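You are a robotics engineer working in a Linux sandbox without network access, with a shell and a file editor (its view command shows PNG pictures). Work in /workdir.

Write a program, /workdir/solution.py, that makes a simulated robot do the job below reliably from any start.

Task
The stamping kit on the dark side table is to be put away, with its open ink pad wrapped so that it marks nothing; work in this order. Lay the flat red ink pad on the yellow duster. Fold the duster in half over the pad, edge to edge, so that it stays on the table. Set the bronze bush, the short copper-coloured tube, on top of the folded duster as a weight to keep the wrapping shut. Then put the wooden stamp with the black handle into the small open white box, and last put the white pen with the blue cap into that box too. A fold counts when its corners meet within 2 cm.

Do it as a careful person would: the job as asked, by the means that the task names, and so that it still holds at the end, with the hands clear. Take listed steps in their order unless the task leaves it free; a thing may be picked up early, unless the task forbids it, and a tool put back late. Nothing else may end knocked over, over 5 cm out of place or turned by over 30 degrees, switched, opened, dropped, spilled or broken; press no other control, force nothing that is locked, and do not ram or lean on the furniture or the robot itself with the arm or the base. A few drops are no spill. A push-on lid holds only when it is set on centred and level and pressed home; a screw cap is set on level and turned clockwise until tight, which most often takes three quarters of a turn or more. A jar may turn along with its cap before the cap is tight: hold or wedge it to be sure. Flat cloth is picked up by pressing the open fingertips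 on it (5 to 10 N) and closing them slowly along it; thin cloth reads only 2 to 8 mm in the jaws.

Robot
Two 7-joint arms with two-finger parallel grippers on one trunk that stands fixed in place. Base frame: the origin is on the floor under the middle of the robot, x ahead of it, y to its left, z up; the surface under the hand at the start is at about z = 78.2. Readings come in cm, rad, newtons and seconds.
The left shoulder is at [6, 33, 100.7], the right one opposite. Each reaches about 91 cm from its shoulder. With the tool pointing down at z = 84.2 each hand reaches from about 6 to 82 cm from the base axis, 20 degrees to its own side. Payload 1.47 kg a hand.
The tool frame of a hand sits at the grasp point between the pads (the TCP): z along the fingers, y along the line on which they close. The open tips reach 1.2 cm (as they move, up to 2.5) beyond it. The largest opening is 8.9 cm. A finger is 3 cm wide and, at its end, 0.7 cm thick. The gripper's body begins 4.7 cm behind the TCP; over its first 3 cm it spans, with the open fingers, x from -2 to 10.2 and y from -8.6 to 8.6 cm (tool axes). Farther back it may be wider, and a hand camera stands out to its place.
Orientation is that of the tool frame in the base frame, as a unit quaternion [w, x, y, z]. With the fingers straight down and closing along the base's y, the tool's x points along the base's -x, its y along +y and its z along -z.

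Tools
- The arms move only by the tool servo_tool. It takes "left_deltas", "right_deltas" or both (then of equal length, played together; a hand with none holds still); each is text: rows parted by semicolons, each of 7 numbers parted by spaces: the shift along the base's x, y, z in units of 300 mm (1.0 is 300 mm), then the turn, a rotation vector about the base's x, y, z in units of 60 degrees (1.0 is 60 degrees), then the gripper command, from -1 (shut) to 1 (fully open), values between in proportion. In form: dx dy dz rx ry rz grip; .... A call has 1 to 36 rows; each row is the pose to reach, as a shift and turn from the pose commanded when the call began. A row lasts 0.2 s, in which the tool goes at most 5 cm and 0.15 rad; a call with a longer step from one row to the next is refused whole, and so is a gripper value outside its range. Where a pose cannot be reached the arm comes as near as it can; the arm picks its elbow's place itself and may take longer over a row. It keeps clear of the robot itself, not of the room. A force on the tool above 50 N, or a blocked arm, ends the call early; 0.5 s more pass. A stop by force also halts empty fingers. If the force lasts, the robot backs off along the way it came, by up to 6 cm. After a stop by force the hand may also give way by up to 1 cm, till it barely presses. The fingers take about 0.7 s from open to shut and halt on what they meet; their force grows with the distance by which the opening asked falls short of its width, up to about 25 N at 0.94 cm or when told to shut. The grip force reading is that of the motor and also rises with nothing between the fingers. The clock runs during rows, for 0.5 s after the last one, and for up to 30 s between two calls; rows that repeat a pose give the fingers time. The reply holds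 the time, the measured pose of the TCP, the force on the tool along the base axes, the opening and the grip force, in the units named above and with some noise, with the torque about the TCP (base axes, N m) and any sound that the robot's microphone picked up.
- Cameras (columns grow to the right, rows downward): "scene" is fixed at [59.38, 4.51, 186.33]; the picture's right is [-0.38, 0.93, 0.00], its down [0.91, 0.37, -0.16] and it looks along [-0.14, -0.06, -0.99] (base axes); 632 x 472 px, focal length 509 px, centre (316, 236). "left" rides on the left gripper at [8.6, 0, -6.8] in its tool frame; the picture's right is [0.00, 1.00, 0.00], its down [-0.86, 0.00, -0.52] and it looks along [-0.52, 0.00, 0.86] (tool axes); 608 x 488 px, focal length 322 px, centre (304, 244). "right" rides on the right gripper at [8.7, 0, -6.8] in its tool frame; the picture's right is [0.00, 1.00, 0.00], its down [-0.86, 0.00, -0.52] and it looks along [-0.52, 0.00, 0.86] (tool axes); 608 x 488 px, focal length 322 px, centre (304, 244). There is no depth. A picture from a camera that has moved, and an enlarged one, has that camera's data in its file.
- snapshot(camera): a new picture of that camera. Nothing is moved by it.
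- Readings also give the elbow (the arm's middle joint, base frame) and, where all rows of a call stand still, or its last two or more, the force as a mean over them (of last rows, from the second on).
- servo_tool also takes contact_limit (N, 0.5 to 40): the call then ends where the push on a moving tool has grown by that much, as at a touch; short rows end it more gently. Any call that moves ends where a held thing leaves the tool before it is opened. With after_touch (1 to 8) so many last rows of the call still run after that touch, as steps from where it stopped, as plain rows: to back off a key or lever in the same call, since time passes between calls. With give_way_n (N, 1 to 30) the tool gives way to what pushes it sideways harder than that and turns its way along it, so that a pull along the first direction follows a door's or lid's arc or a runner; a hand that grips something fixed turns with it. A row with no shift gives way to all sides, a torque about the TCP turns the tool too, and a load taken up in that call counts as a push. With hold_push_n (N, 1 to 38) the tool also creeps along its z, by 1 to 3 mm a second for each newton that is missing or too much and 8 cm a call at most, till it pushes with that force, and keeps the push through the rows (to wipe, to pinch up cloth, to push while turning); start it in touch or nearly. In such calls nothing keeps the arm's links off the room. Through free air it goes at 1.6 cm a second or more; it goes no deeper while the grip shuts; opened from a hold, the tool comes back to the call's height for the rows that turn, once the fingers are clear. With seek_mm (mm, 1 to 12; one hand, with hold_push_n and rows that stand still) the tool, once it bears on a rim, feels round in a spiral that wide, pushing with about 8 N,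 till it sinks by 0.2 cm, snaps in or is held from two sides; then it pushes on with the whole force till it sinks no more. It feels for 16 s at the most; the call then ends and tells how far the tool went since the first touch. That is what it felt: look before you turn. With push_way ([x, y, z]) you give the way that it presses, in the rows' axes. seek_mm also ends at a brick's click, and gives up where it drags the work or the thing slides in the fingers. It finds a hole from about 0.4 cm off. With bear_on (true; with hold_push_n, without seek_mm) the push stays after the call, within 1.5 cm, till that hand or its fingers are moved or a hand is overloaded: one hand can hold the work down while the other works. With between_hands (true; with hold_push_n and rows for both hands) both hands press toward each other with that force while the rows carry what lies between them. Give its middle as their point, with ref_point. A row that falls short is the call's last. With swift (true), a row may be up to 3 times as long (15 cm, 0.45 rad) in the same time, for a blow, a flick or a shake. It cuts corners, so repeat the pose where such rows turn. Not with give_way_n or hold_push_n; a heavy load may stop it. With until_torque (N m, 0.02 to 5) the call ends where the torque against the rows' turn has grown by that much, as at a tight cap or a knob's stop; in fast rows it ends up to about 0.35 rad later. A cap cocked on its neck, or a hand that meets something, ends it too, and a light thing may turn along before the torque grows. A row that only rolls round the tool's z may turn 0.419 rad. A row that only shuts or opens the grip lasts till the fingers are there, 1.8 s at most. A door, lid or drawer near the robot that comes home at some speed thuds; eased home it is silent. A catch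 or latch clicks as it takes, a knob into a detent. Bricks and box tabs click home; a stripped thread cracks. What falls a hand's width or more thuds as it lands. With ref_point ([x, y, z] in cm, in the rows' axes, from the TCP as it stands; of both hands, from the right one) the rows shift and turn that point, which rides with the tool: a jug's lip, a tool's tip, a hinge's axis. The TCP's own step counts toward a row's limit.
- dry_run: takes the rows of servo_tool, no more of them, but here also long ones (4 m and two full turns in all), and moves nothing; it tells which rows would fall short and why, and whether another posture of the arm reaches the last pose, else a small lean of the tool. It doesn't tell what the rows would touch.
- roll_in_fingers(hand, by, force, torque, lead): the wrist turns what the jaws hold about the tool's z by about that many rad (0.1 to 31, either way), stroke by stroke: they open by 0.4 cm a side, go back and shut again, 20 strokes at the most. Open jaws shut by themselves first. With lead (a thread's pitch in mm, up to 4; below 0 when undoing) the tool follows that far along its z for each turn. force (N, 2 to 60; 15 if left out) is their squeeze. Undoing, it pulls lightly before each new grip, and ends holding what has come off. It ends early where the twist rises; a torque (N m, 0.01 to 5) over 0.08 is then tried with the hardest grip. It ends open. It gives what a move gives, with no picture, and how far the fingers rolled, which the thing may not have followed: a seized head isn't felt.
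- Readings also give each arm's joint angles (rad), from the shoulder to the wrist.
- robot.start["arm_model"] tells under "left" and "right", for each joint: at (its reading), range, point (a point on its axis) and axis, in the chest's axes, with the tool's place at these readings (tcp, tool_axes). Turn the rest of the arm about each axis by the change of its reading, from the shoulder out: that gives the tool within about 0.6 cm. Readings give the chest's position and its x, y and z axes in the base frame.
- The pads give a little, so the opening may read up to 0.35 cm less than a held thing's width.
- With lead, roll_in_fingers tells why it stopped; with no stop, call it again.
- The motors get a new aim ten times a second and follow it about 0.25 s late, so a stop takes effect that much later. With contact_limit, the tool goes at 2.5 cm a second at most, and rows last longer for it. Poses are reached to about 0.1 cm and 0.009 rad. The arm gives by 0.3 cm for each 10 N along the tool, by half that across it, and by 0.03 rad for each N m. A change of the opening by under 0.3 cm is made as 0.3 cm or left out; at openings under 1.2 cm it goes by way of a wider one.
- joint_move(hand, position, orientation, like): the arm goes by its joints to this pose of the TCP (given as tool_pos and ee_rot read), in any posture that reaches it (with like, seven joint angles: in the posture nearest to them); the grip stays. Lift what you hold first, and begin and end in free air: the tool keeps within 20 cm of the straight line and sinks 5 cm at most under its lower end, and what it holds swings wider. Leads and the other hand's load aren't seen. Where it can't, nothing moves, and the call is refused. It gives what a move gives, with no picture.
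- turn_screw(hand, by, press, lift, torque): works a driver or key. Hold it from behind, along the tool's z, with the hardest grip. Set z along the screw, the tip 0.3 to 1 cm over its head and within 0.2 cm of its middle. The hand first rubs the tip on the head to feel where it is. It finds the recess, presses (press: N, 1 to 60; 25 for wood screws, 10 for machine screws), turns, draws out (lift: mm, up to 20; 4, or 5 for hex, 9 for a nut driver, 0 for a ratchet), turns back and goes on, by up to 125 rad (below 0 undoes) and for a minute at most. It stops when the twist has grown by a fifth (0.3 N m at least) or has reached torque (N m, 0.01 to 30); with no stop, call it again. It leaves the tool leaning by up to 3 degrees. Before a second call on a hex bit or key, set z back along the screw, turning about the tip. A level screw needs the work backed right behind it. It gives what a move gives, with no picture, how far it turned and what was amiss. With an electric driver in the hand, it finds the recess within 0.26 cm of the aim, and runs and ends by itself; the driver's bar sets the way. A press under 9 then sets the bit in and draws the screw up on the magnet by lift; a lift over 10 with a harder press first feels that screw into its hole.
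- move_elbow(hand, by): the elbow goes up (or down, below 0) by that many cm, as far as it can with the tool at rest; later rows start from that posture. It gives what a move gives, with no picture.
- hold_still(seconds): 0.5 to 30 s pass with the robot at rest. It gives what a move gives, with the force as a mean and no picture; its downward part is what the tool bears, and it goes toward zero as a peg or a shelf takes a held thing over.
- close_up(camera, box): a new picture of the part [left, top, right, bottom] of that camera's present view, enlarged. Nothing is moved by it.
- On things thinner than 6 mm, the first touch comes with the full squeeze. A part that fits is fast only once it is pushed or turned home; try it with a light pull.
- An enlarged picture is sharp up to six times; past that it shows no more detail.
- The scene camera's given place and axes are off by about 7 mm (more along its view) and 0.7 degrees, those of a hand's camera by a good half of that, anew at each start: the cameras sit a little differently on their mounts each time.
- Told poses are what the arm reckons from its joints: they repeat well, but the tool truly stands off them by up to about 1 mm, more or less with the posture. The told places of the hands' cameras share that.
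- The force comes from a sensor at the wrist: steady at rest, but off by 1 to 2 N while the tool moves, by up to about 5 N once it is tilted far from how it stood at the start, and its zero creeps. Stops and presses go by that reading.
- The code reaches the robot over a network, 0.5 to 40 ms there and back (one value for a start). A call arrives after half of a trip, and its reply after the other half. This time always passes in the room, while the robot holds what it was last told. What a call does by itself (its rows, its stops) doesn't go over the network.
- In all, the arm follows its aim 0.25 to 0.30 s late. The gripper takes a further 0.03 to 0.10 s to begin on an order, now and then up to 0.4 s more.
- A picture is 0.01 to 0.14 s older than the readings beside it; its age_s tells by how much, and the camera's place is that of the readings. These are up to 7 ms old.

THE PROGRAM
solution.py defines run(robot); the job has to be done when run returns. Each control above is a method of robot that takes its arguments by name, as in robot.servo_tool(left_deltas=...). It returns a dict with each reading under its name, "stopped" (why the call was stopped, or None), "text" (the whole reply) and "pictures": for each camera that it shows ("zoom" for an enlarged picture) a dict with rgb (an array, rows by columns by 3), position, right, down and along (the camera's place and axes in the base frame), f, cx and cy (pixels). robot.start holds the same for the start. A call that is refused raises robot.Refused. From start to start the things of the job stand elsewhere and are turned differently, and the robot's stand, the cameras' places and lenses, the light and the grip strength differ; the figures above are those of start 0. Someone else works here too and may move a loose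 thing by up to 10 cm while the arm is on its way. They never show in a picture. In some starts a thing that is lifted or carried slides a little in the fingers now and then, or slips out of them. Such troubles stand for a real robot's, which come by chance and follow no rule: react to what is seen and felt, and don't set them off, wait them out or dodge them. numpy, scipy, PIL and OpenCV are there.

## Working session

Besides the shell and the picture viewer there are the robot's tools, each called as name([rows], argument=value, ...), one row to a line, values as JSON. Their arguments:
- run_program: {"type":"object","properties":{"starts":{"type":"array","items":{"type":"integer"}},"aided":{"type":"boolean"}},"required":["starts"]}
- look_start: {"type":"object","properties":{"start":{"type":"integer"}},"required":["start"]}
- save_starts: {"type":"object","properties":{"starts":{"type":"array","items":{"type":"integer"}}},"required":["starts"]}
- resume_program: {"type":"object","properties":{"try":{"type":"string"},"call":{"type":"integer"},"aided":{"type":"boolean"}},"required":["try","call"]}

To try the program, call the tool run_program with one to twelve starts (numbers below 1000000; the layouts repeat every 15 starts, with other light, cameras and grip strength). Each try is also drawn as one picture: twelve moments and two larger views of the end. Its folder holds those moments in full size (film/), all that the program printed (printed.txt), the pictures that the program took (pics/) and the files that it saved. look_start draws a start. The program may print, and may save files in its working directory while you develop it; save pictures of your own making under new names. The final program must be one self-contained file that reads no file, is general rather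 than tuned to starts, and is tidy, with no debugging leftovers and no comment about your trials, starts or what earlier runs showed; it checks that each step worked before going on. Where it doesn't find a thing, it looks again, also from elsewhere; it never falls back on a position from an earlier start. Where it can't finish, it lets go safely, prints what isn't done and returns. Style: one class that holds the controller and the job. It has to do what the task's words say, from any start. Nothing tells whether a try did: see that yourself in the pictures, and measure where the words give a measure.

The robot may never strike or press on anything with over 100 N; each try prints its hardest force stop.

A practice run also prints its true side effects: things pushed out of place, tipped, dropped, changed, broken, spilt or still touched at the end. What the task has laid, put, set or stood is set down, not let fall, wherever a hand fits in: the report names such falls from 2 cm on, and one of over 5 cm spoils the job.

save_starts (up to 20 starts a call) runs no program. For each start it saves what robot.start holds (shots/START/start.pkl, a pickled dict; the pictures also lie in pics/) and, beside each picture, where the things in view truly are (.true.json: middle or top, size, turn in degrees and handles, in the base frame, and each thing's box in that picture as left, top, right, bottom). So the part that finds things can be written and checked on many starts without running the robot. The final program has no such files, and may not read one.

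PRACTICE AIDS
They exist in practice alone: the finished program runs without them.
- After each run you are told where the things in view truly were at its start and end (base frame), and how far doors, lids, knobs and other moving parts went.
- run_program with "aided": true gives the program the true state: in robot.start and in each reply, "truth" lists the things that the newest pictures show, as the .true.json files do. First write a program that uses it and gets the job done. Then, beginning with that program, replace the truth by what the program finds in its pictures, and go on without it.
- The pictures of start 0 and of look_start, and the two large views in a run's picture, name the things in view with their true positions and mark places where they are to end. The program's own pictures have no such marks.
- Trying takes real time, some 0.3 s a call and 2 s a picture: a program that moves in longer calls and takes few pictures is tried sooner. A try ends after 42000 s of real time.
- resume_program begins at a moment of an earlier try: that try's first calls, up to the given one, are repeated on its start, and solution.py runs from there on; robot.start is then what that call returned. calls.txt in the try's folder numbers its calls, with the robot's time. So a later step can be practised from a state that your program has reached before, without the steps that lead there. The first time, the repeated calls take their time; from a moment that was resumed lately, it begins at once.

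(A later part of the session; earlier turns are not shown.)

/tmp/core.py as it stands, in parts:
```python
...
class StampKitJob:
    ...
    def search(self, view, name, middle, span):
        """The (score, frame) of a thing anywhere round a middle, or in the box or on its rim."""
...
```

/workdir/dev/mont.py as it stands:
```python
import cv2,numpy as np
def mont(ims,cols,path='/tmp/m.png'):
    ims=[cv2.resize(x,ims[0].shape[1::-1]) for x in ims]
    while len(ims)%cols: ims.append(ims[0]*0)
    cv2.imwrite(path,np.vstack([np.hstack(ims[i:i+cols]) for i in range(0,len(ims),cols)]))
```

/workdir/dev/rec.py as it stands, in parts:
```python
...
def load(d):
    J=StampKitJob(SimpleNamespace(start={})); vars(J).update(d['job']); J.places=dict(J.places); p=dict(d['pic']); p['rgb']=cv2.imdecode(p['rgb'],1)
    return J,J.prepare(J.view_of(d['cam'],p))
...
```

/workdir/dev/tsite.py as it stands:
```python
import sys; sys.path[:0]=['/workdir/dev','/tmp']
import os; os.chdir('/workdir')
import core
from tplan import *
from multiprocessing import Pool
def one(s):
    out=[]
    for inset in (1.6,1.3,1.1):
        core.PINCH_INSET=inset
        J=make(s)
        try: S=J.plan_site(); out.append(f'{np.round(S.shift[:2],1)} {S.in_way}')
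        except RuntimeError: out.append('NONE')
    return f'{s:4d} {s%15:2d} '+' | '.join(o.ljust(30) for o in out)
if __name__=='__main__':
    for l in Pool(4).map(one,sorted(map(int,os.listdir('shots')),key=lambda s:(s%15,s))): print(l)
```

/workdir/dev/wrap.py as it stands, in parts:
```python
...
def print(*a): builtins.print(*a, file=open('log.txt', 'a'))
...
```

View /workdir/runs/038_start202/pics/019_zoom.png

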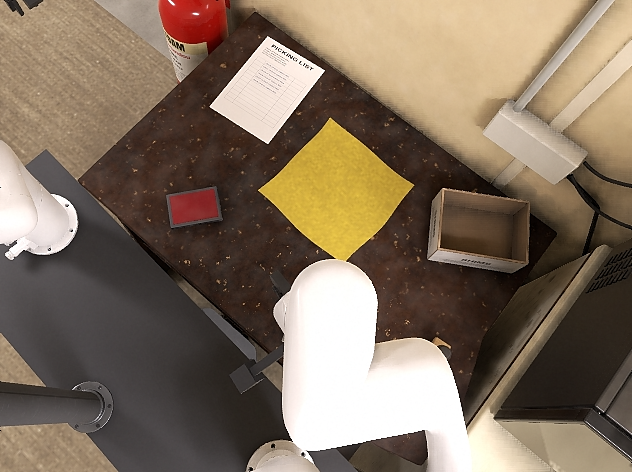

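View /workdir/runs/038_start202/pics/009_scene.png

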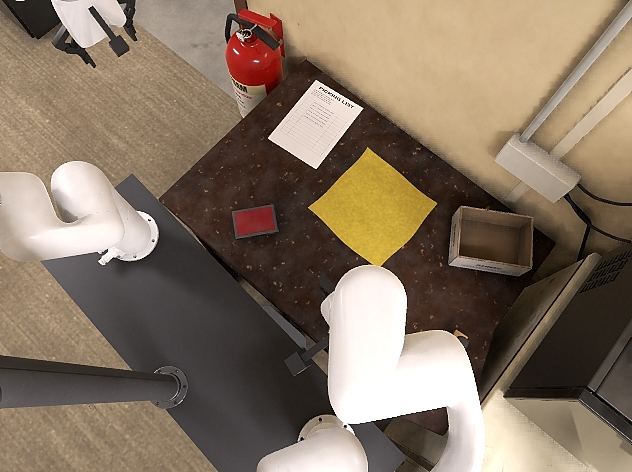

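```bash
cd /workdir && python3 - <<'E'
import json,glob,re,numpy as np
d={}
for f in glob.glob('runs/*/pics/000_scene.json')+glob.glob('shots/*/pics/*scene.json'):
    m=re.search(r'start(\d+)/|shots/(\d+)/',f)
    s=int(m.group(1) or m.group(2))
    j=json.load(open(f))
    d[s]=j
print(len(d)); print(list(d.values())[0])
for s in sorted(d,key=lambda s:(s%15,s)):
    j=d[s]
    print(s%15,s,np.round(j['position']).astype(int).tolist(),round(j['f']),end=' | ')
E
cat runs/038_start202/printed.txt | tail -20; grep -c . runs/038_start202/calls.txt; ls shots | wc -l
```

```text
123
{'position': [54.22, -28.46, 184.37], 'right': [0.8681, 0.4964, 0.0], 'down': [0.4747, -0.8302, -0.2924], 'along': [-0.1451, 0.2538, -0.9563], 'f': 442.3, 'cx': 316.0, 'cy': 236.0, 'age_s': 0.051}
0 0 [59, 5, 186] 509 | 0 15 [55, -36, 182] 509 | 0 45 [56, -6, 187] 636 | 0 180 [50, -17, 189] 483 | 0 195 [54, -30, 183] 507 | 0 318630 [57, -21, 184] 498 | 0 757275 [60, -26, 184] 584 | 1 1 [47, -10, 192] 495 | 1 16 [43, -11, 191] 502 | 1 46 [63, 13, 189] 442 | 1 106 [51, -19, 187] 475 | 1 181 [55, -19, 187] 459 | 1 196 [57, 21, 189] 400 | 1 148591 [51, -7, 189] 499 | 1 929326 [69, -9, 185] 573 | 2 2 [53, -1, 189] 468 | 2 17 [53, -45, 183] 475 | 2 47 [81, 29, 179] 392 | 2 122 [59, -13, 187] 543 | 2 137 [59, -24, 187] 457 | 2 152 [61, -36, 182] 458 | 2 167 [54, -9, 185] 409 | 2 182 [54, 18, 182] 434 | 2 197 [59, -27, 188] 460 | 2 388427 [48, -4, 190] 500 | 2 680072 [61, 1, 184] 388 | 3 3 [60, 7, 186] 446 | 3 18 [67, -14, 187] 465 | 3 33 [68, -30, 185] 465 | 3 108 [62, -15, 189] 445 | 3 183 [63, -8, 188] 451 | 3 398493 [60, 4, 188] 476 | 3 640188 [69, 19, 184] 446 | 4 4 [71, -22, 184] 492 | 4 19 [65, -10, 189] 478 | 4 34 [50, -32, 179] 504 | 4 49 [68, -13, 184] 541 | 4 64 [64, 8, 187] 540 | 4 109 [56, 8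, 189] 498 | 4 124 [54, -7, 189] 447 | 4 139 [69, -25, 181] 483 | 4 184 [57, -25, 180] 477 | 4 199 [68, -7, 188] 478 | 4 47764 [45, -16, 188] 518 | 4 700669 [34, -7, 184] 470 | 5 5 [57, -12, 191] 472 | 5 20 [67, -33, 187] 467 | 5 110 [36, 20, 185] 525 | 5 185 [59, -34, 185] 423 | 5 71510 [66, 4, 185] 444 | 5 719255 [66, 18, 186] 435 | 6 6 [55, 13, 190] 492 | 6 21 [52, -32, 189] 438 | 6 111 [67, 21, 181] 414 | 6 186 [22, -32, 189] 517 | 6 204531 [64, 15, 187] 433 | 6 807651 [47, 23, 185] 428 | 7 7 [70, 8, 186] 422 | 7 22 [19, -27, 185] 485 | 7 37 [19, -30, 181] 470 | 7 52 [60, -30, 184] 471 | 7 67 [58, -16, 188] 470 | 7 82 [59, -25, 188] 508 | 7 112 [12, -15, 185] 504 | 7 127 [59, 0, 189] 480 | 7 142 [61, -27, 184] 474 | 7 157 [69, 19, 188] 417 | 7 172 [58, -47, 180] 458 | 7 202 [12, -23, 183] 476 | 7 92557 [55, 10, 188] 433 | 7 527092 [57, 31, 183] 430 | 8 8 [59, -36, 186] 454 | 8 23 [52, -39, 189] 502 | 8 188 [60, 4, 188] 444 | 8 92828 [57, -37, 186] 435 | 8 672713 [50, -10, 191] 442 | 9 9 [62, -6, 185] 553 | 9 24 [52, 4, 190] 517 | 9 359784 [65, -24, 188] 530 | 10 10 [78, 4, 190] 431 | 10 25 [76, 3, 189] 399 | 10 40 [41, -18, 189] 508 | 10 55 [53, -18, 187] 512 | 10 70 [54, -20, 190] 519 | 10 85 [62, -8, 187] 410 | 10 100 [52, -19, 192] 581 | 10 130 [34, -17, 191] 494 | 10 145 [77, -29, 187] 485 | 10 160 [70, 18, 188] 403 | 10 175 [64, -6, 193] 486 | 10 190 [68, 5, 190] 409 | 10 573205 [55, 6, 188] 426 | 11 11 [57, -10, 186] 431 | 11 26 [54, -28, 184] 442 | 11 101 [45, -12, 189] 450 | 11 131 [56, -29, 184] 441 | 11 146 [59, -28, 186] 443 | 11 176 [62, 22, 182] 409 | 11 191 [58, -32, 185] 452 | 11 57326 [65, -19, 185] 437 | 12 12 [58, -29, 187] 458 | 12 27 [60, -17, 188] 460 | 12 57 [24, -25, 181] 428 | 12 102 [47, -12, 189] 460 | 12 132 [68, -15, 187] 487 | 12 147 [43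, 35, 180] 479 | 12 177 [54, -8, 187] 438 | 12 940077 [48, 12, 188] 486 | 13 13 [63, -5, 189] 498 | 13 28 [54, -25, 185] 434 | 13 58 [50, 22, 186] 499 | 13 103 [65, -32, 182] 445 | 13 133 [46, -10, 187] 428 | 13 148 [54, 11, 187] 422 | 13 178 [65, -9, 187] 449 | 13 193 [52, 10, 189] 447 | 13 964813 [63, -23, 185] 430 | 14 14 [58, -11, 189] 404 | 14 29 [71, -19, 185] 448 | 14 59 [70, -26, 183] 438 | 14 104 [64, -12, 187] 459 | 14 179 [65, -26, 186] 464 | 14 355439 [58, -3, 189] 480 | 207
60
```

View /workdir/runs/038_start202/film.png

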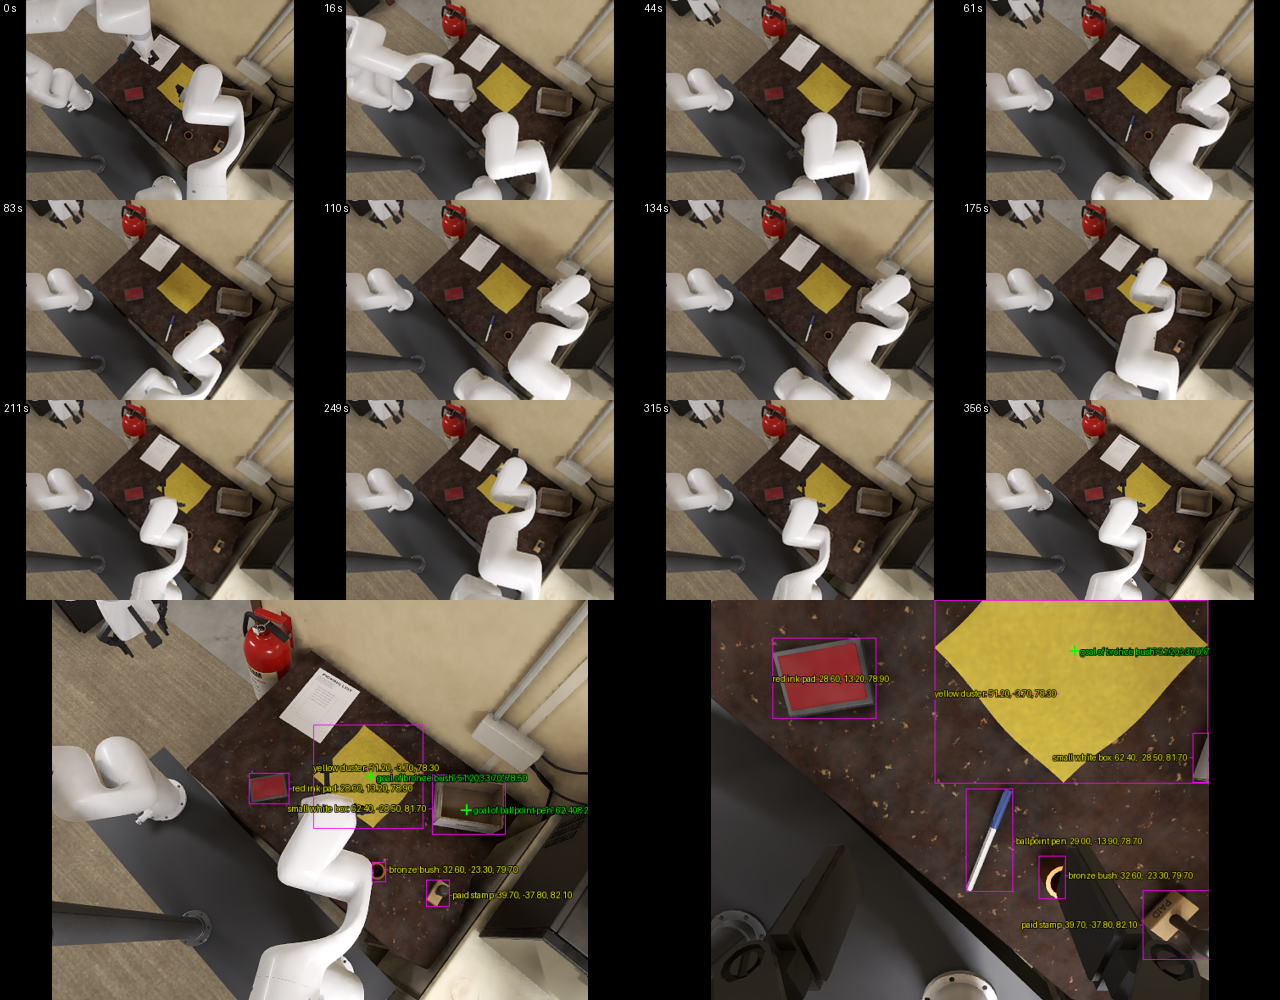

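```bash
cd /workdir && cat dev/x_drop.py; cat dev/build.sh; ls dev; ls runs | grep -E "start(22|37|112|186|57|130|700669|40)$"
```

```text
_Dev = Dev
class Dev(_Dev):
    """practises the recovery: lets the stamp go at random places and leans"""
    drops = 0
    def get_bearings(s):
        super().get_bearings(); s.__class__.rng = np.random.default_rng(int(s.top * 1000))
    def likely_spots(s, v, n): return list(super().likely_spots(v, n))[:2]
    def put_down(s, targets):
        if s.load.name != 'stamp' or s.undone[0] != GOALS[3] or not upright(s.places['stamp']) or s.drops >= 2: return super().put_down(targets)
        s.__class__.drops += 1; r = s.rng; h = s.load.hand; end = r.random() < .5
        for _ in range(5000):
            kind = r.choice(['duster', 'any'])
            c = {'duster': s.duster.frame[:3, 3] - 10 * s.duster.frame[:3, 1], 'any': out_of(s.table, [-3, -20, 0])}[kind] + [*r.uniform(-1, 1, 2) * {'duster': 4, 'any': 12}[kind], 0]
            p = s.pose(h); p[:2] = c[:2]; p[3] += r.uniform(-1.5, 1.5); a = heading((s.frame_of(p) @ s.load.grip)[:3, 0 if end else 1]) + np.pi * r.integers(2); p[4:] = (.85 if end else .55) * np.array([np.cos(a), np.sin(a)])
            p = raised(s.skimming([p])[0], 1)
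            if s.strain(h, p) < 12 and s.wall_room(p, s.hand_blocks(6)) > 4 and s.on_table(c, 10) and np.linalg.norm((c - s.places['bush'][:3, 3])[:2]) > 8 and s.gap(c[None], s.skyline(['box'])) > 6 and not s.in_box(c): break
        else: return super().put_down(targets)
        s.carry(p); s.move({h: [raised(s.pose(h), 1.5 * end)]}); s.set_jaws(h, min(8.9, s.opening(h) + 3.5)); s.load = None
        raise RuntimeError('DROP ' + kind + ' end' * end)
#!/bin/bash
# build.sh [dev [extra.py]] : final file, or with the logging wrapper
cd /workdir; cat src/[a-f]_*.py > /tmp/core.py
if [ "$1" = dev ]; then cat /tmp/core.py dev/wrap.py $2 > solution.py; else cp /tmp/core.py solution.py; fi
python3 -m py_compile solution.py && wc -l solution.py
a.py
base.py
build.sh
cal.py
comp.py
data.py
e1.py
e2.py
e3.py
e4.py
e5.py
ed.py
mk.py
mkfall.py
mont.py
rec.py
resume.py
room.py
scan.py
show.py
stats.py
sum.sh
sum2.sh
tab.py
tbite.py
tbite2.py
tcol.py
tcorner.py
tdrop.py
tfall.py
tfallplan.py
tfind.py
tile.py
tlean.py
tlook.py
tlooks.py
tlooks2.py
tplan.py
tpos.py
tsee.py
tsite.py
tslide.py
wrap.py
x_drop.py
x_fold.py
x_fresh.py
x_land.py
x_lean.py
x_pinch.py
ymask.py
015_start57
017_start112
034_start700669
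036_start186
```

```bash
cd /workdir && python3 - <<'E'
import cv2,glob,numpy as np
ims=[]
for s in (47,196,147,186,22,57):
    f=(glob.glob(f'shots/{s}/pics/*scene.png')+glob.glob(f'runs/*_start{s}/pics/000_scene.png'))[0]
    im=cv2.imread(f); cv2.putText(im,str(s),(5,20),0,.7,(0,255,0),2); ims.append(im)
cv2.imwrite('/tmp/m.png',np.vstack([np.hstack(ims[:3]),np.hstack(ims[3:])]))
E
cat dev/room.py | head -40; grep -c . runs/036_start186/calls.txt runs/034_start700669/calls.txt runs/017_start112/calls.txt runs/015_start57/calls.txt; cat runs/017_start112/printed.txt | tail -5
```

```text
import sys; sys.path.insert(0,'dev')
from tab import *; import cv2
from mont import mont
def frame(s):
    t=truth(s)['side table top']; a=np.radians(t['yaw']+180)
    return np.array(t['top']), np.array([[np.cos(a),-np.sin(a),0],[np.sin(a),np.cos(a),0],[0,0,1]])
def cam(s,c):
    P=dict(pickle.load(open(f'shots/{s}/start.pkl','rb'))['pictures'][c]); o,R=frame(s)
    P['position']=R.T@(P['position']-o)
    for k in('right','down','along'): P[k]=R.T@P[k]
    return P
def proj(P,X):
    d=X-P['position']; z=d@P['along']; return P['cx']+P['f']*(d@P['right'])/z, P['cy']+P['f']*(d@P['down'])/z
def ortho(P,z):
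    x,y=np.meshgrid(np.arange(-45,40,.2),np.arange(-75,50,.2),indexing='ij')
    u,v=proj(P,np.stack([x,y,x*0+z],-1))
    im=cv2.remap(P['rgb'][...,::-1],u.astype('f4')-.5,v.astype('f4')-.5,cv2.INTER_LINEAR)
    return im
if __name__=='__main__':
  ims=[]
  for z in (0,12,20,30,40,50):
    A=np.array([ortho(cam(s,'scene'),z) for s in range(20)]).astype('f4'); A[A.sum(-1)==0]=np.nan
    im=np.nan_to_num(np.nanmedian(A,0)).astype('u1')
    for x in range(-40,40,10): cv2.line(im,(0,(x+45)*5),(8,(x+45)*5),(0,255,255)); cv2.putText(im,str(x),(10,(x+45)*5+4),0,.4,(0,255,255))
    for y in range(-70,50,10): cv2.line(im,((y+75)*5,415),((y+75)*5,425),(0,255,255)); cv2.putText(im,str(y),((y+75)*5-10,410),0,.4,(0,0,255))
    for x in range(-40,40,10):
        for y in range(-70,50,10): cv2.circle(im,((y+75)*5,(x+45)*5),1,(0,255,0),-1)
    ims.append(im)
  mont(ims,3,'/tmp/a.png',1,[0,12,20,30,40,50])
  for s in range(15):
    o,R=frame(s);T=truth(s)
    print(s,' | '.join(f"{n.split()[-1]} {(R.T@(T[n]['centre']-o))[:2].round()}" for n in ['yellow duster','red ink pad','bronze bush','paid stamp','small white box','ballpoint pen']))
runs/036_start186/calls.txt:815
runs/034_start700669/calls.txt:130
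runs/017_start112/calls.txt:137
runs/015_start57/calls.txt:129
```

View /tmp/m.png

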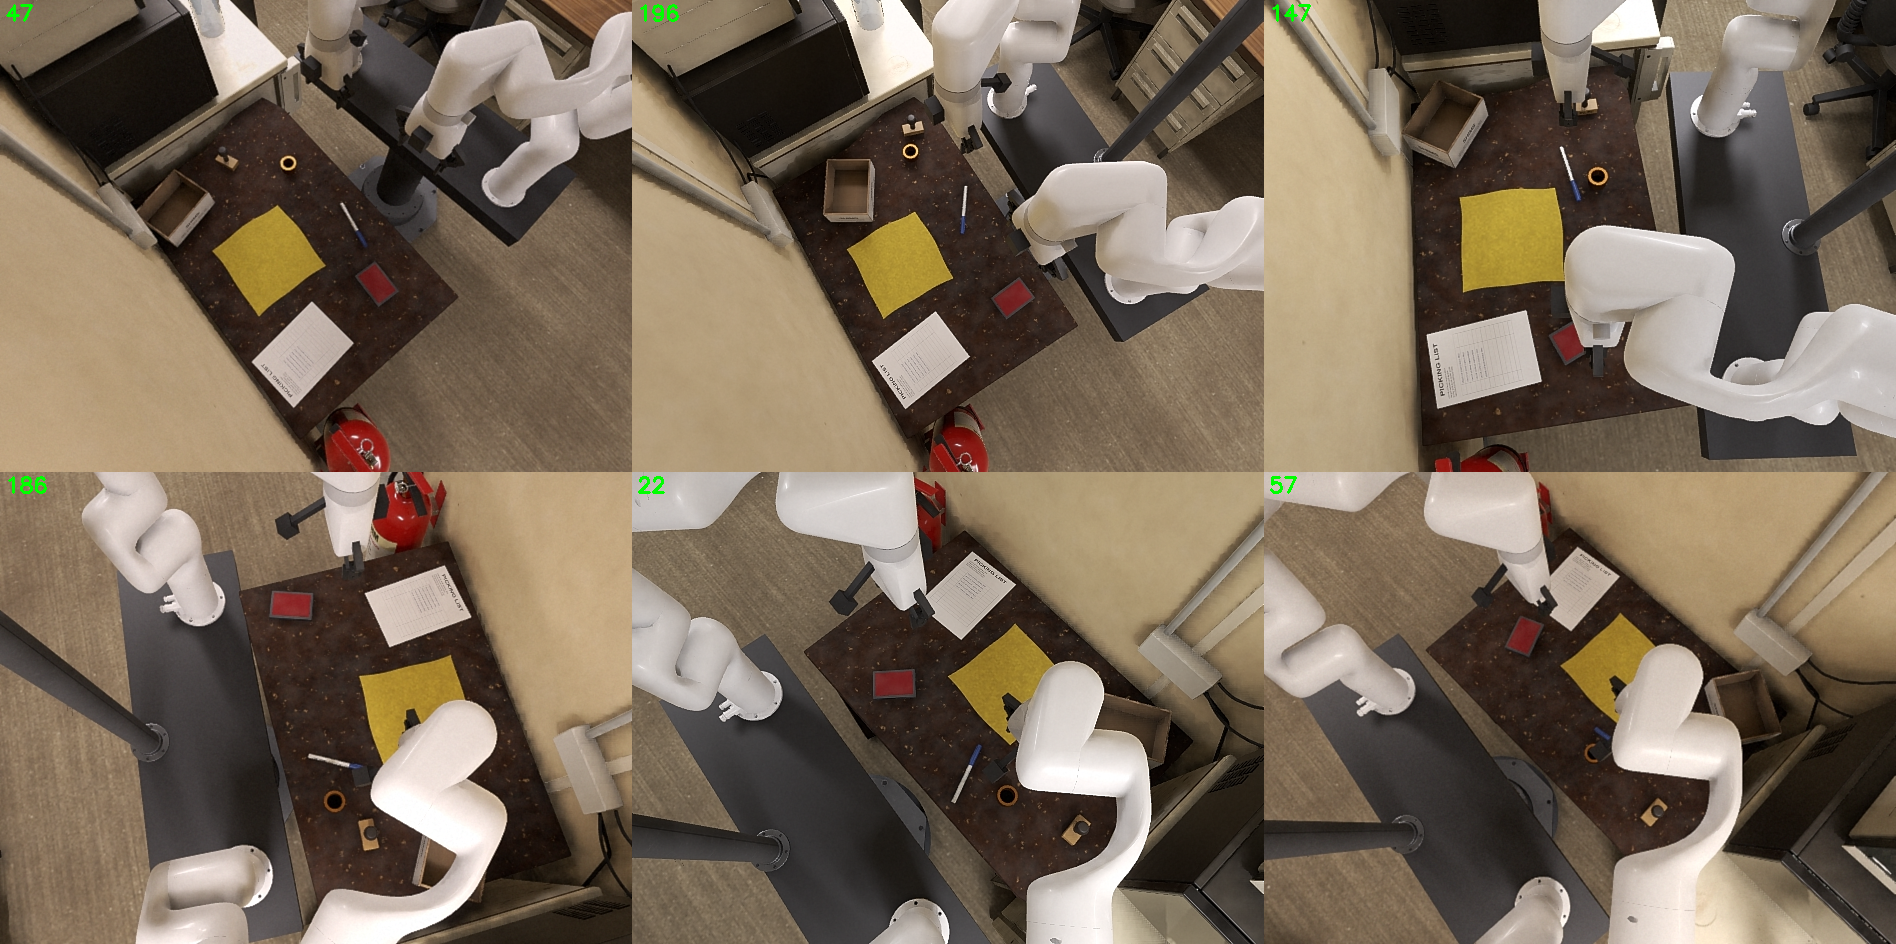

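```bash
cd /workdir && dev/build.sh && (timeout 550 python3 dev/tplan.py 2>&1 | tail -30 & timeout 550 python3 dev/tsite.py 2>&1 | tail -20; wait)
```

```text
1399 solution.py
  70 10 [-2.1  7.8] []                 | [-2.1  7.8] []                 | [-2.1  7.8] []                
  85 10 [-5.8  2.2] ['pen']            | [-5.8  2.2] ['pen']            | [-5.8  2.2] ['pen']           
 130 10 [-5.8  2.2] ['pen']            | [-5.8  2.2] ['pen']            | [-5.8  2.2] ['pen']           
 145 10 [-12.9   6.1] ['pen']          | [-12.9   6.1] ['pen']          | [-12.9   6.1] ['pen']         
 160 10 [-12.9   6.1] ['pen']          | [-12.9   6.1] ['pen']          | [-13.1   4.6] ['pen']         
 175 10 [-12.9   6.1] ['pen']          | [-12.9   6.1] ['pen']          | [-12.9   6.1] ['pen']         
  11 11 [0. 0.] ['bush']               | [0. 0.] ['bush']               | [0. 0.] ['bush']              
  26 11 [0. 0.] ['bush']               | [0. 0.] ['bush']               | [0. 0.] ['bush']              
 131 11 [0. 0.] ['bush']               | [0. 0.] ['bush']               | [0. 0.] ['bush']              
 146 11 [0. 0.] ['bush']               | [0. 0.] ['bush']               | [0. 0.] ['bush']              
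  12 12 [-1.6  1.4] []                 | [-1.8  2.9] []                 | [-1.8  2.9] []                
  27 12 [-1.6  1.4] []                 | [-1.8  2.9] []                 | [-1.8  2.9] []                
 132 12 [-1.6  1.4] []                 | [-1.8  2.9] []                 | [-1.8  2.9] []                
 147 12 [-1.6  1.4] []                 | [-1.8  2.9] []                 | [-1.8  2.9] []                
  13 13 [-1.7  2.9] []                 | [-1.7  2.9] []                 | [-1.7  2.9] []                
  28 13 [-1.7  2.9] []                 | [-1.7  2.9] []                 | [-1.7  2.9] []                
 133 13 [-1.7  2.9] []                 | [-1.7  2.9] []                 | [-1.7  2.9] []                
 148 13 [-1.7  2.9] []                 | [-1.7  2.9] []                 | [-1.7  2.9] []                
  14 14 [-1.6  1.4] []                 | [-1.5 -0.1] []                 | [-1.5 -0.1] []                
  29 14 [-1.6  1.4] []                 | [-1.5 -0.1] []                 | [-1.5 -0.1] []                
0 [-1.5   0.02] ['pen'] 2.0s | pen:r c1.3 l0.00 rise-0.4 [27.43 -1.77  0.45] clr3.00 0.5s | stamp:r c9.4 l0.00 [ 5.3 -1.8  0.4] 1.2s+9s | pen:r c4.3 l0.03 rise1.2 [-6.05 -2.61  3.34] clr0.87 1.4s+0s
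1 [0. 0.] [] 0.0s | stamp:r c9.4 l0.00 [-5.3  1.8  0.4] 0.9s+10s | pen:r c4.4 l0.03 rise1.2 [-6.2  -4.09  0.74] clr0.87 1.7s+0s
2 [-1.3   1.68] [] 0.1s | stamp:r c15.2 l0.00 [ 3.8 -3.3  0.4] 0.5s+8s | pen:r c7.4 l0.11 rise1.7 [-6.13 -2.65  0.74] clr0.35 9.1s+0s
3 [-1.61  1.38] [] 0.0s | stamp:r c9.4 l0.00 [5.3 1.8 0.4] 0.5s+6s | pen:r c5.2 l0.00 rise1.2 [-6.23  2.7   2.05] clr0.79 1.5s+0s
4 [-4.61  1.13] [] 0.1s | stamp:r c15.2 l0.00 [3.8 3.3 0.4] 0.4s+11s | pen:r c7.6 l0.30 rise1.7 [ 6.13 -3.35  0.74] clr0.31 7.2s+0s
5 [-1.5   0.02] [] 0.0s | stamp:r c9.9 l0.00 [-3.8  3.3  0.4] 0.3s+4s | pen:r c3.9 l0.03 rise1.2 [-6.2  -4.09  0.74] clr1.01 2.0s+0s
6 [0. 0.] [] 0.0s | stamp:r c10.5 l0.00 [-5.3 -1.8  0.4] 0.3s+4s | pen:r c5.2 l0.03 rise1.2 [-6.2   4.09  0.74] clr0.87 0.9s+0s
7 [-7.43 -1.81] ['pen'] 0.8s | pen:r c3.1 l0.00 rise-0.4 [10.57 21.36  0.45] clr2.00 0.2s | stamp:r c10.1 l0.00 [3.8 3.3 0.4] 0.2s+4s | pen:r c5.9 l0.18 rise1.7 [ 6.13 -4.05  0.74] clr0.83 3.3s+0s
8 [-1.5   0.06] [] 0.0s | stamp:r c12.3 l0.00 [5.3 1.8 0.4] 0.4s+9s | pen:r c6.6 l0.18 rise1.7 [ 6.13 -4.05  0.74] clr0.85 2.8s+0s
9 [-1.65  2.92] [] 0.2s | stamp:r c9.4 l0.00 [-5.3 -1.8  0.4] 0.3s+4s | pen:r c5.2 l0.00 rise1.2 [-6.23  4.1   2.05] clr0.79 0.9s+0s
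10 [-12.88   6.06] ['pen'] 0.8s | pen:r c2.9 l0.00 rise-0.4 [ 5.19 36.9   0.45] clr3.00 0.2s | stamp:r c17.4 l0.15 [5.3 1.8 0.4] 0.4s+9s | pen:r c11.2 l0.30 rise1.7 [-6.13  2.65  0.74] clr0.21 3.4s+0s
11 [0. 0.] ['bush'] 0.4s | stamp:r c12.2 l0.00 [5.3 1.8 0.4] 0.4s+6s | pen:r c5.8 l0.00 rise1.2 [-6.23  2.7   2.05] clr0.79 1.5s+0s
12 [-1.75  2.86] [] 0.2s | stamp:r c11.7 l0.00 [3.8 3.3 0.4] 0.3s+6s | pen:r c5.6 l0.00 rise1.7 [-6.23  2.7   2.55] clr0.71 3.3s+0s
13 [-1.72  2.88] [] 0.2s | stamp:r c11.8 l0.00 [ 5.3 -1.8  0.4] 0.4s+7s | pen:r c6.3 l0.18 rise1.7 [-5.93 -2.54  4.34] clr0.85 2.5s+0s
14 [-1.5  -0.09] [] 0.0s | stamp:r c9.5 l0.00 [5.3 1.8 0.4] 0.4s+6s | pen:r c5.3 l0.00 rise1.2 [-6.23  2.7   2.05] clr0.79 1.3s+0s
22 [-1.5  -0.06] [] 0.0s | stamp:r c9.0 l0.00 [ 5.3 -1.8  0.4] 0.3s+3s | pen:r c4.6 l0.03 rise1.2 [6.2  4.09 0.74] clr0.87 0.4s+0s
23 [-7.5   0.27] ['bush'] 0.9s | stamp:r c11.1 l0.00 [-3.8  3.3  0.4] 0.4s+11s | pen:r c5.3 l0.00 rise1.7 [-6.23 -4.1   2.55] clr0.71 5.1s+0s
25 [-13.05   4.57] ['pen'] 0.8s | pen:r c3.0 l0.00 rise-0.4 [ 4.8  28.48  0.45] clr3.00 0.2s | stamp:r c17.4 l0.15 [5.3 1.8 0.4] 0.4s+9s | pen:r c11.1 l0.30 rise1.7 [-6.13  2.65  0.74] clr0.21 3.4s+0s
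40 [-12.88   6.06] ['pen'] 0.8s | pen:r c2.9 l0.00 rise-0.4 [ 5.19 36.9   0.45] clr3.00 0.2s | stamp:r c17.4 l0.15 [5.3 1.8 0.4] 0.4s+10s | pen:r c11.1 l0.30 rise1.7 [-6.13  2.65  0.74] clr0.21 3.7s+0s
```

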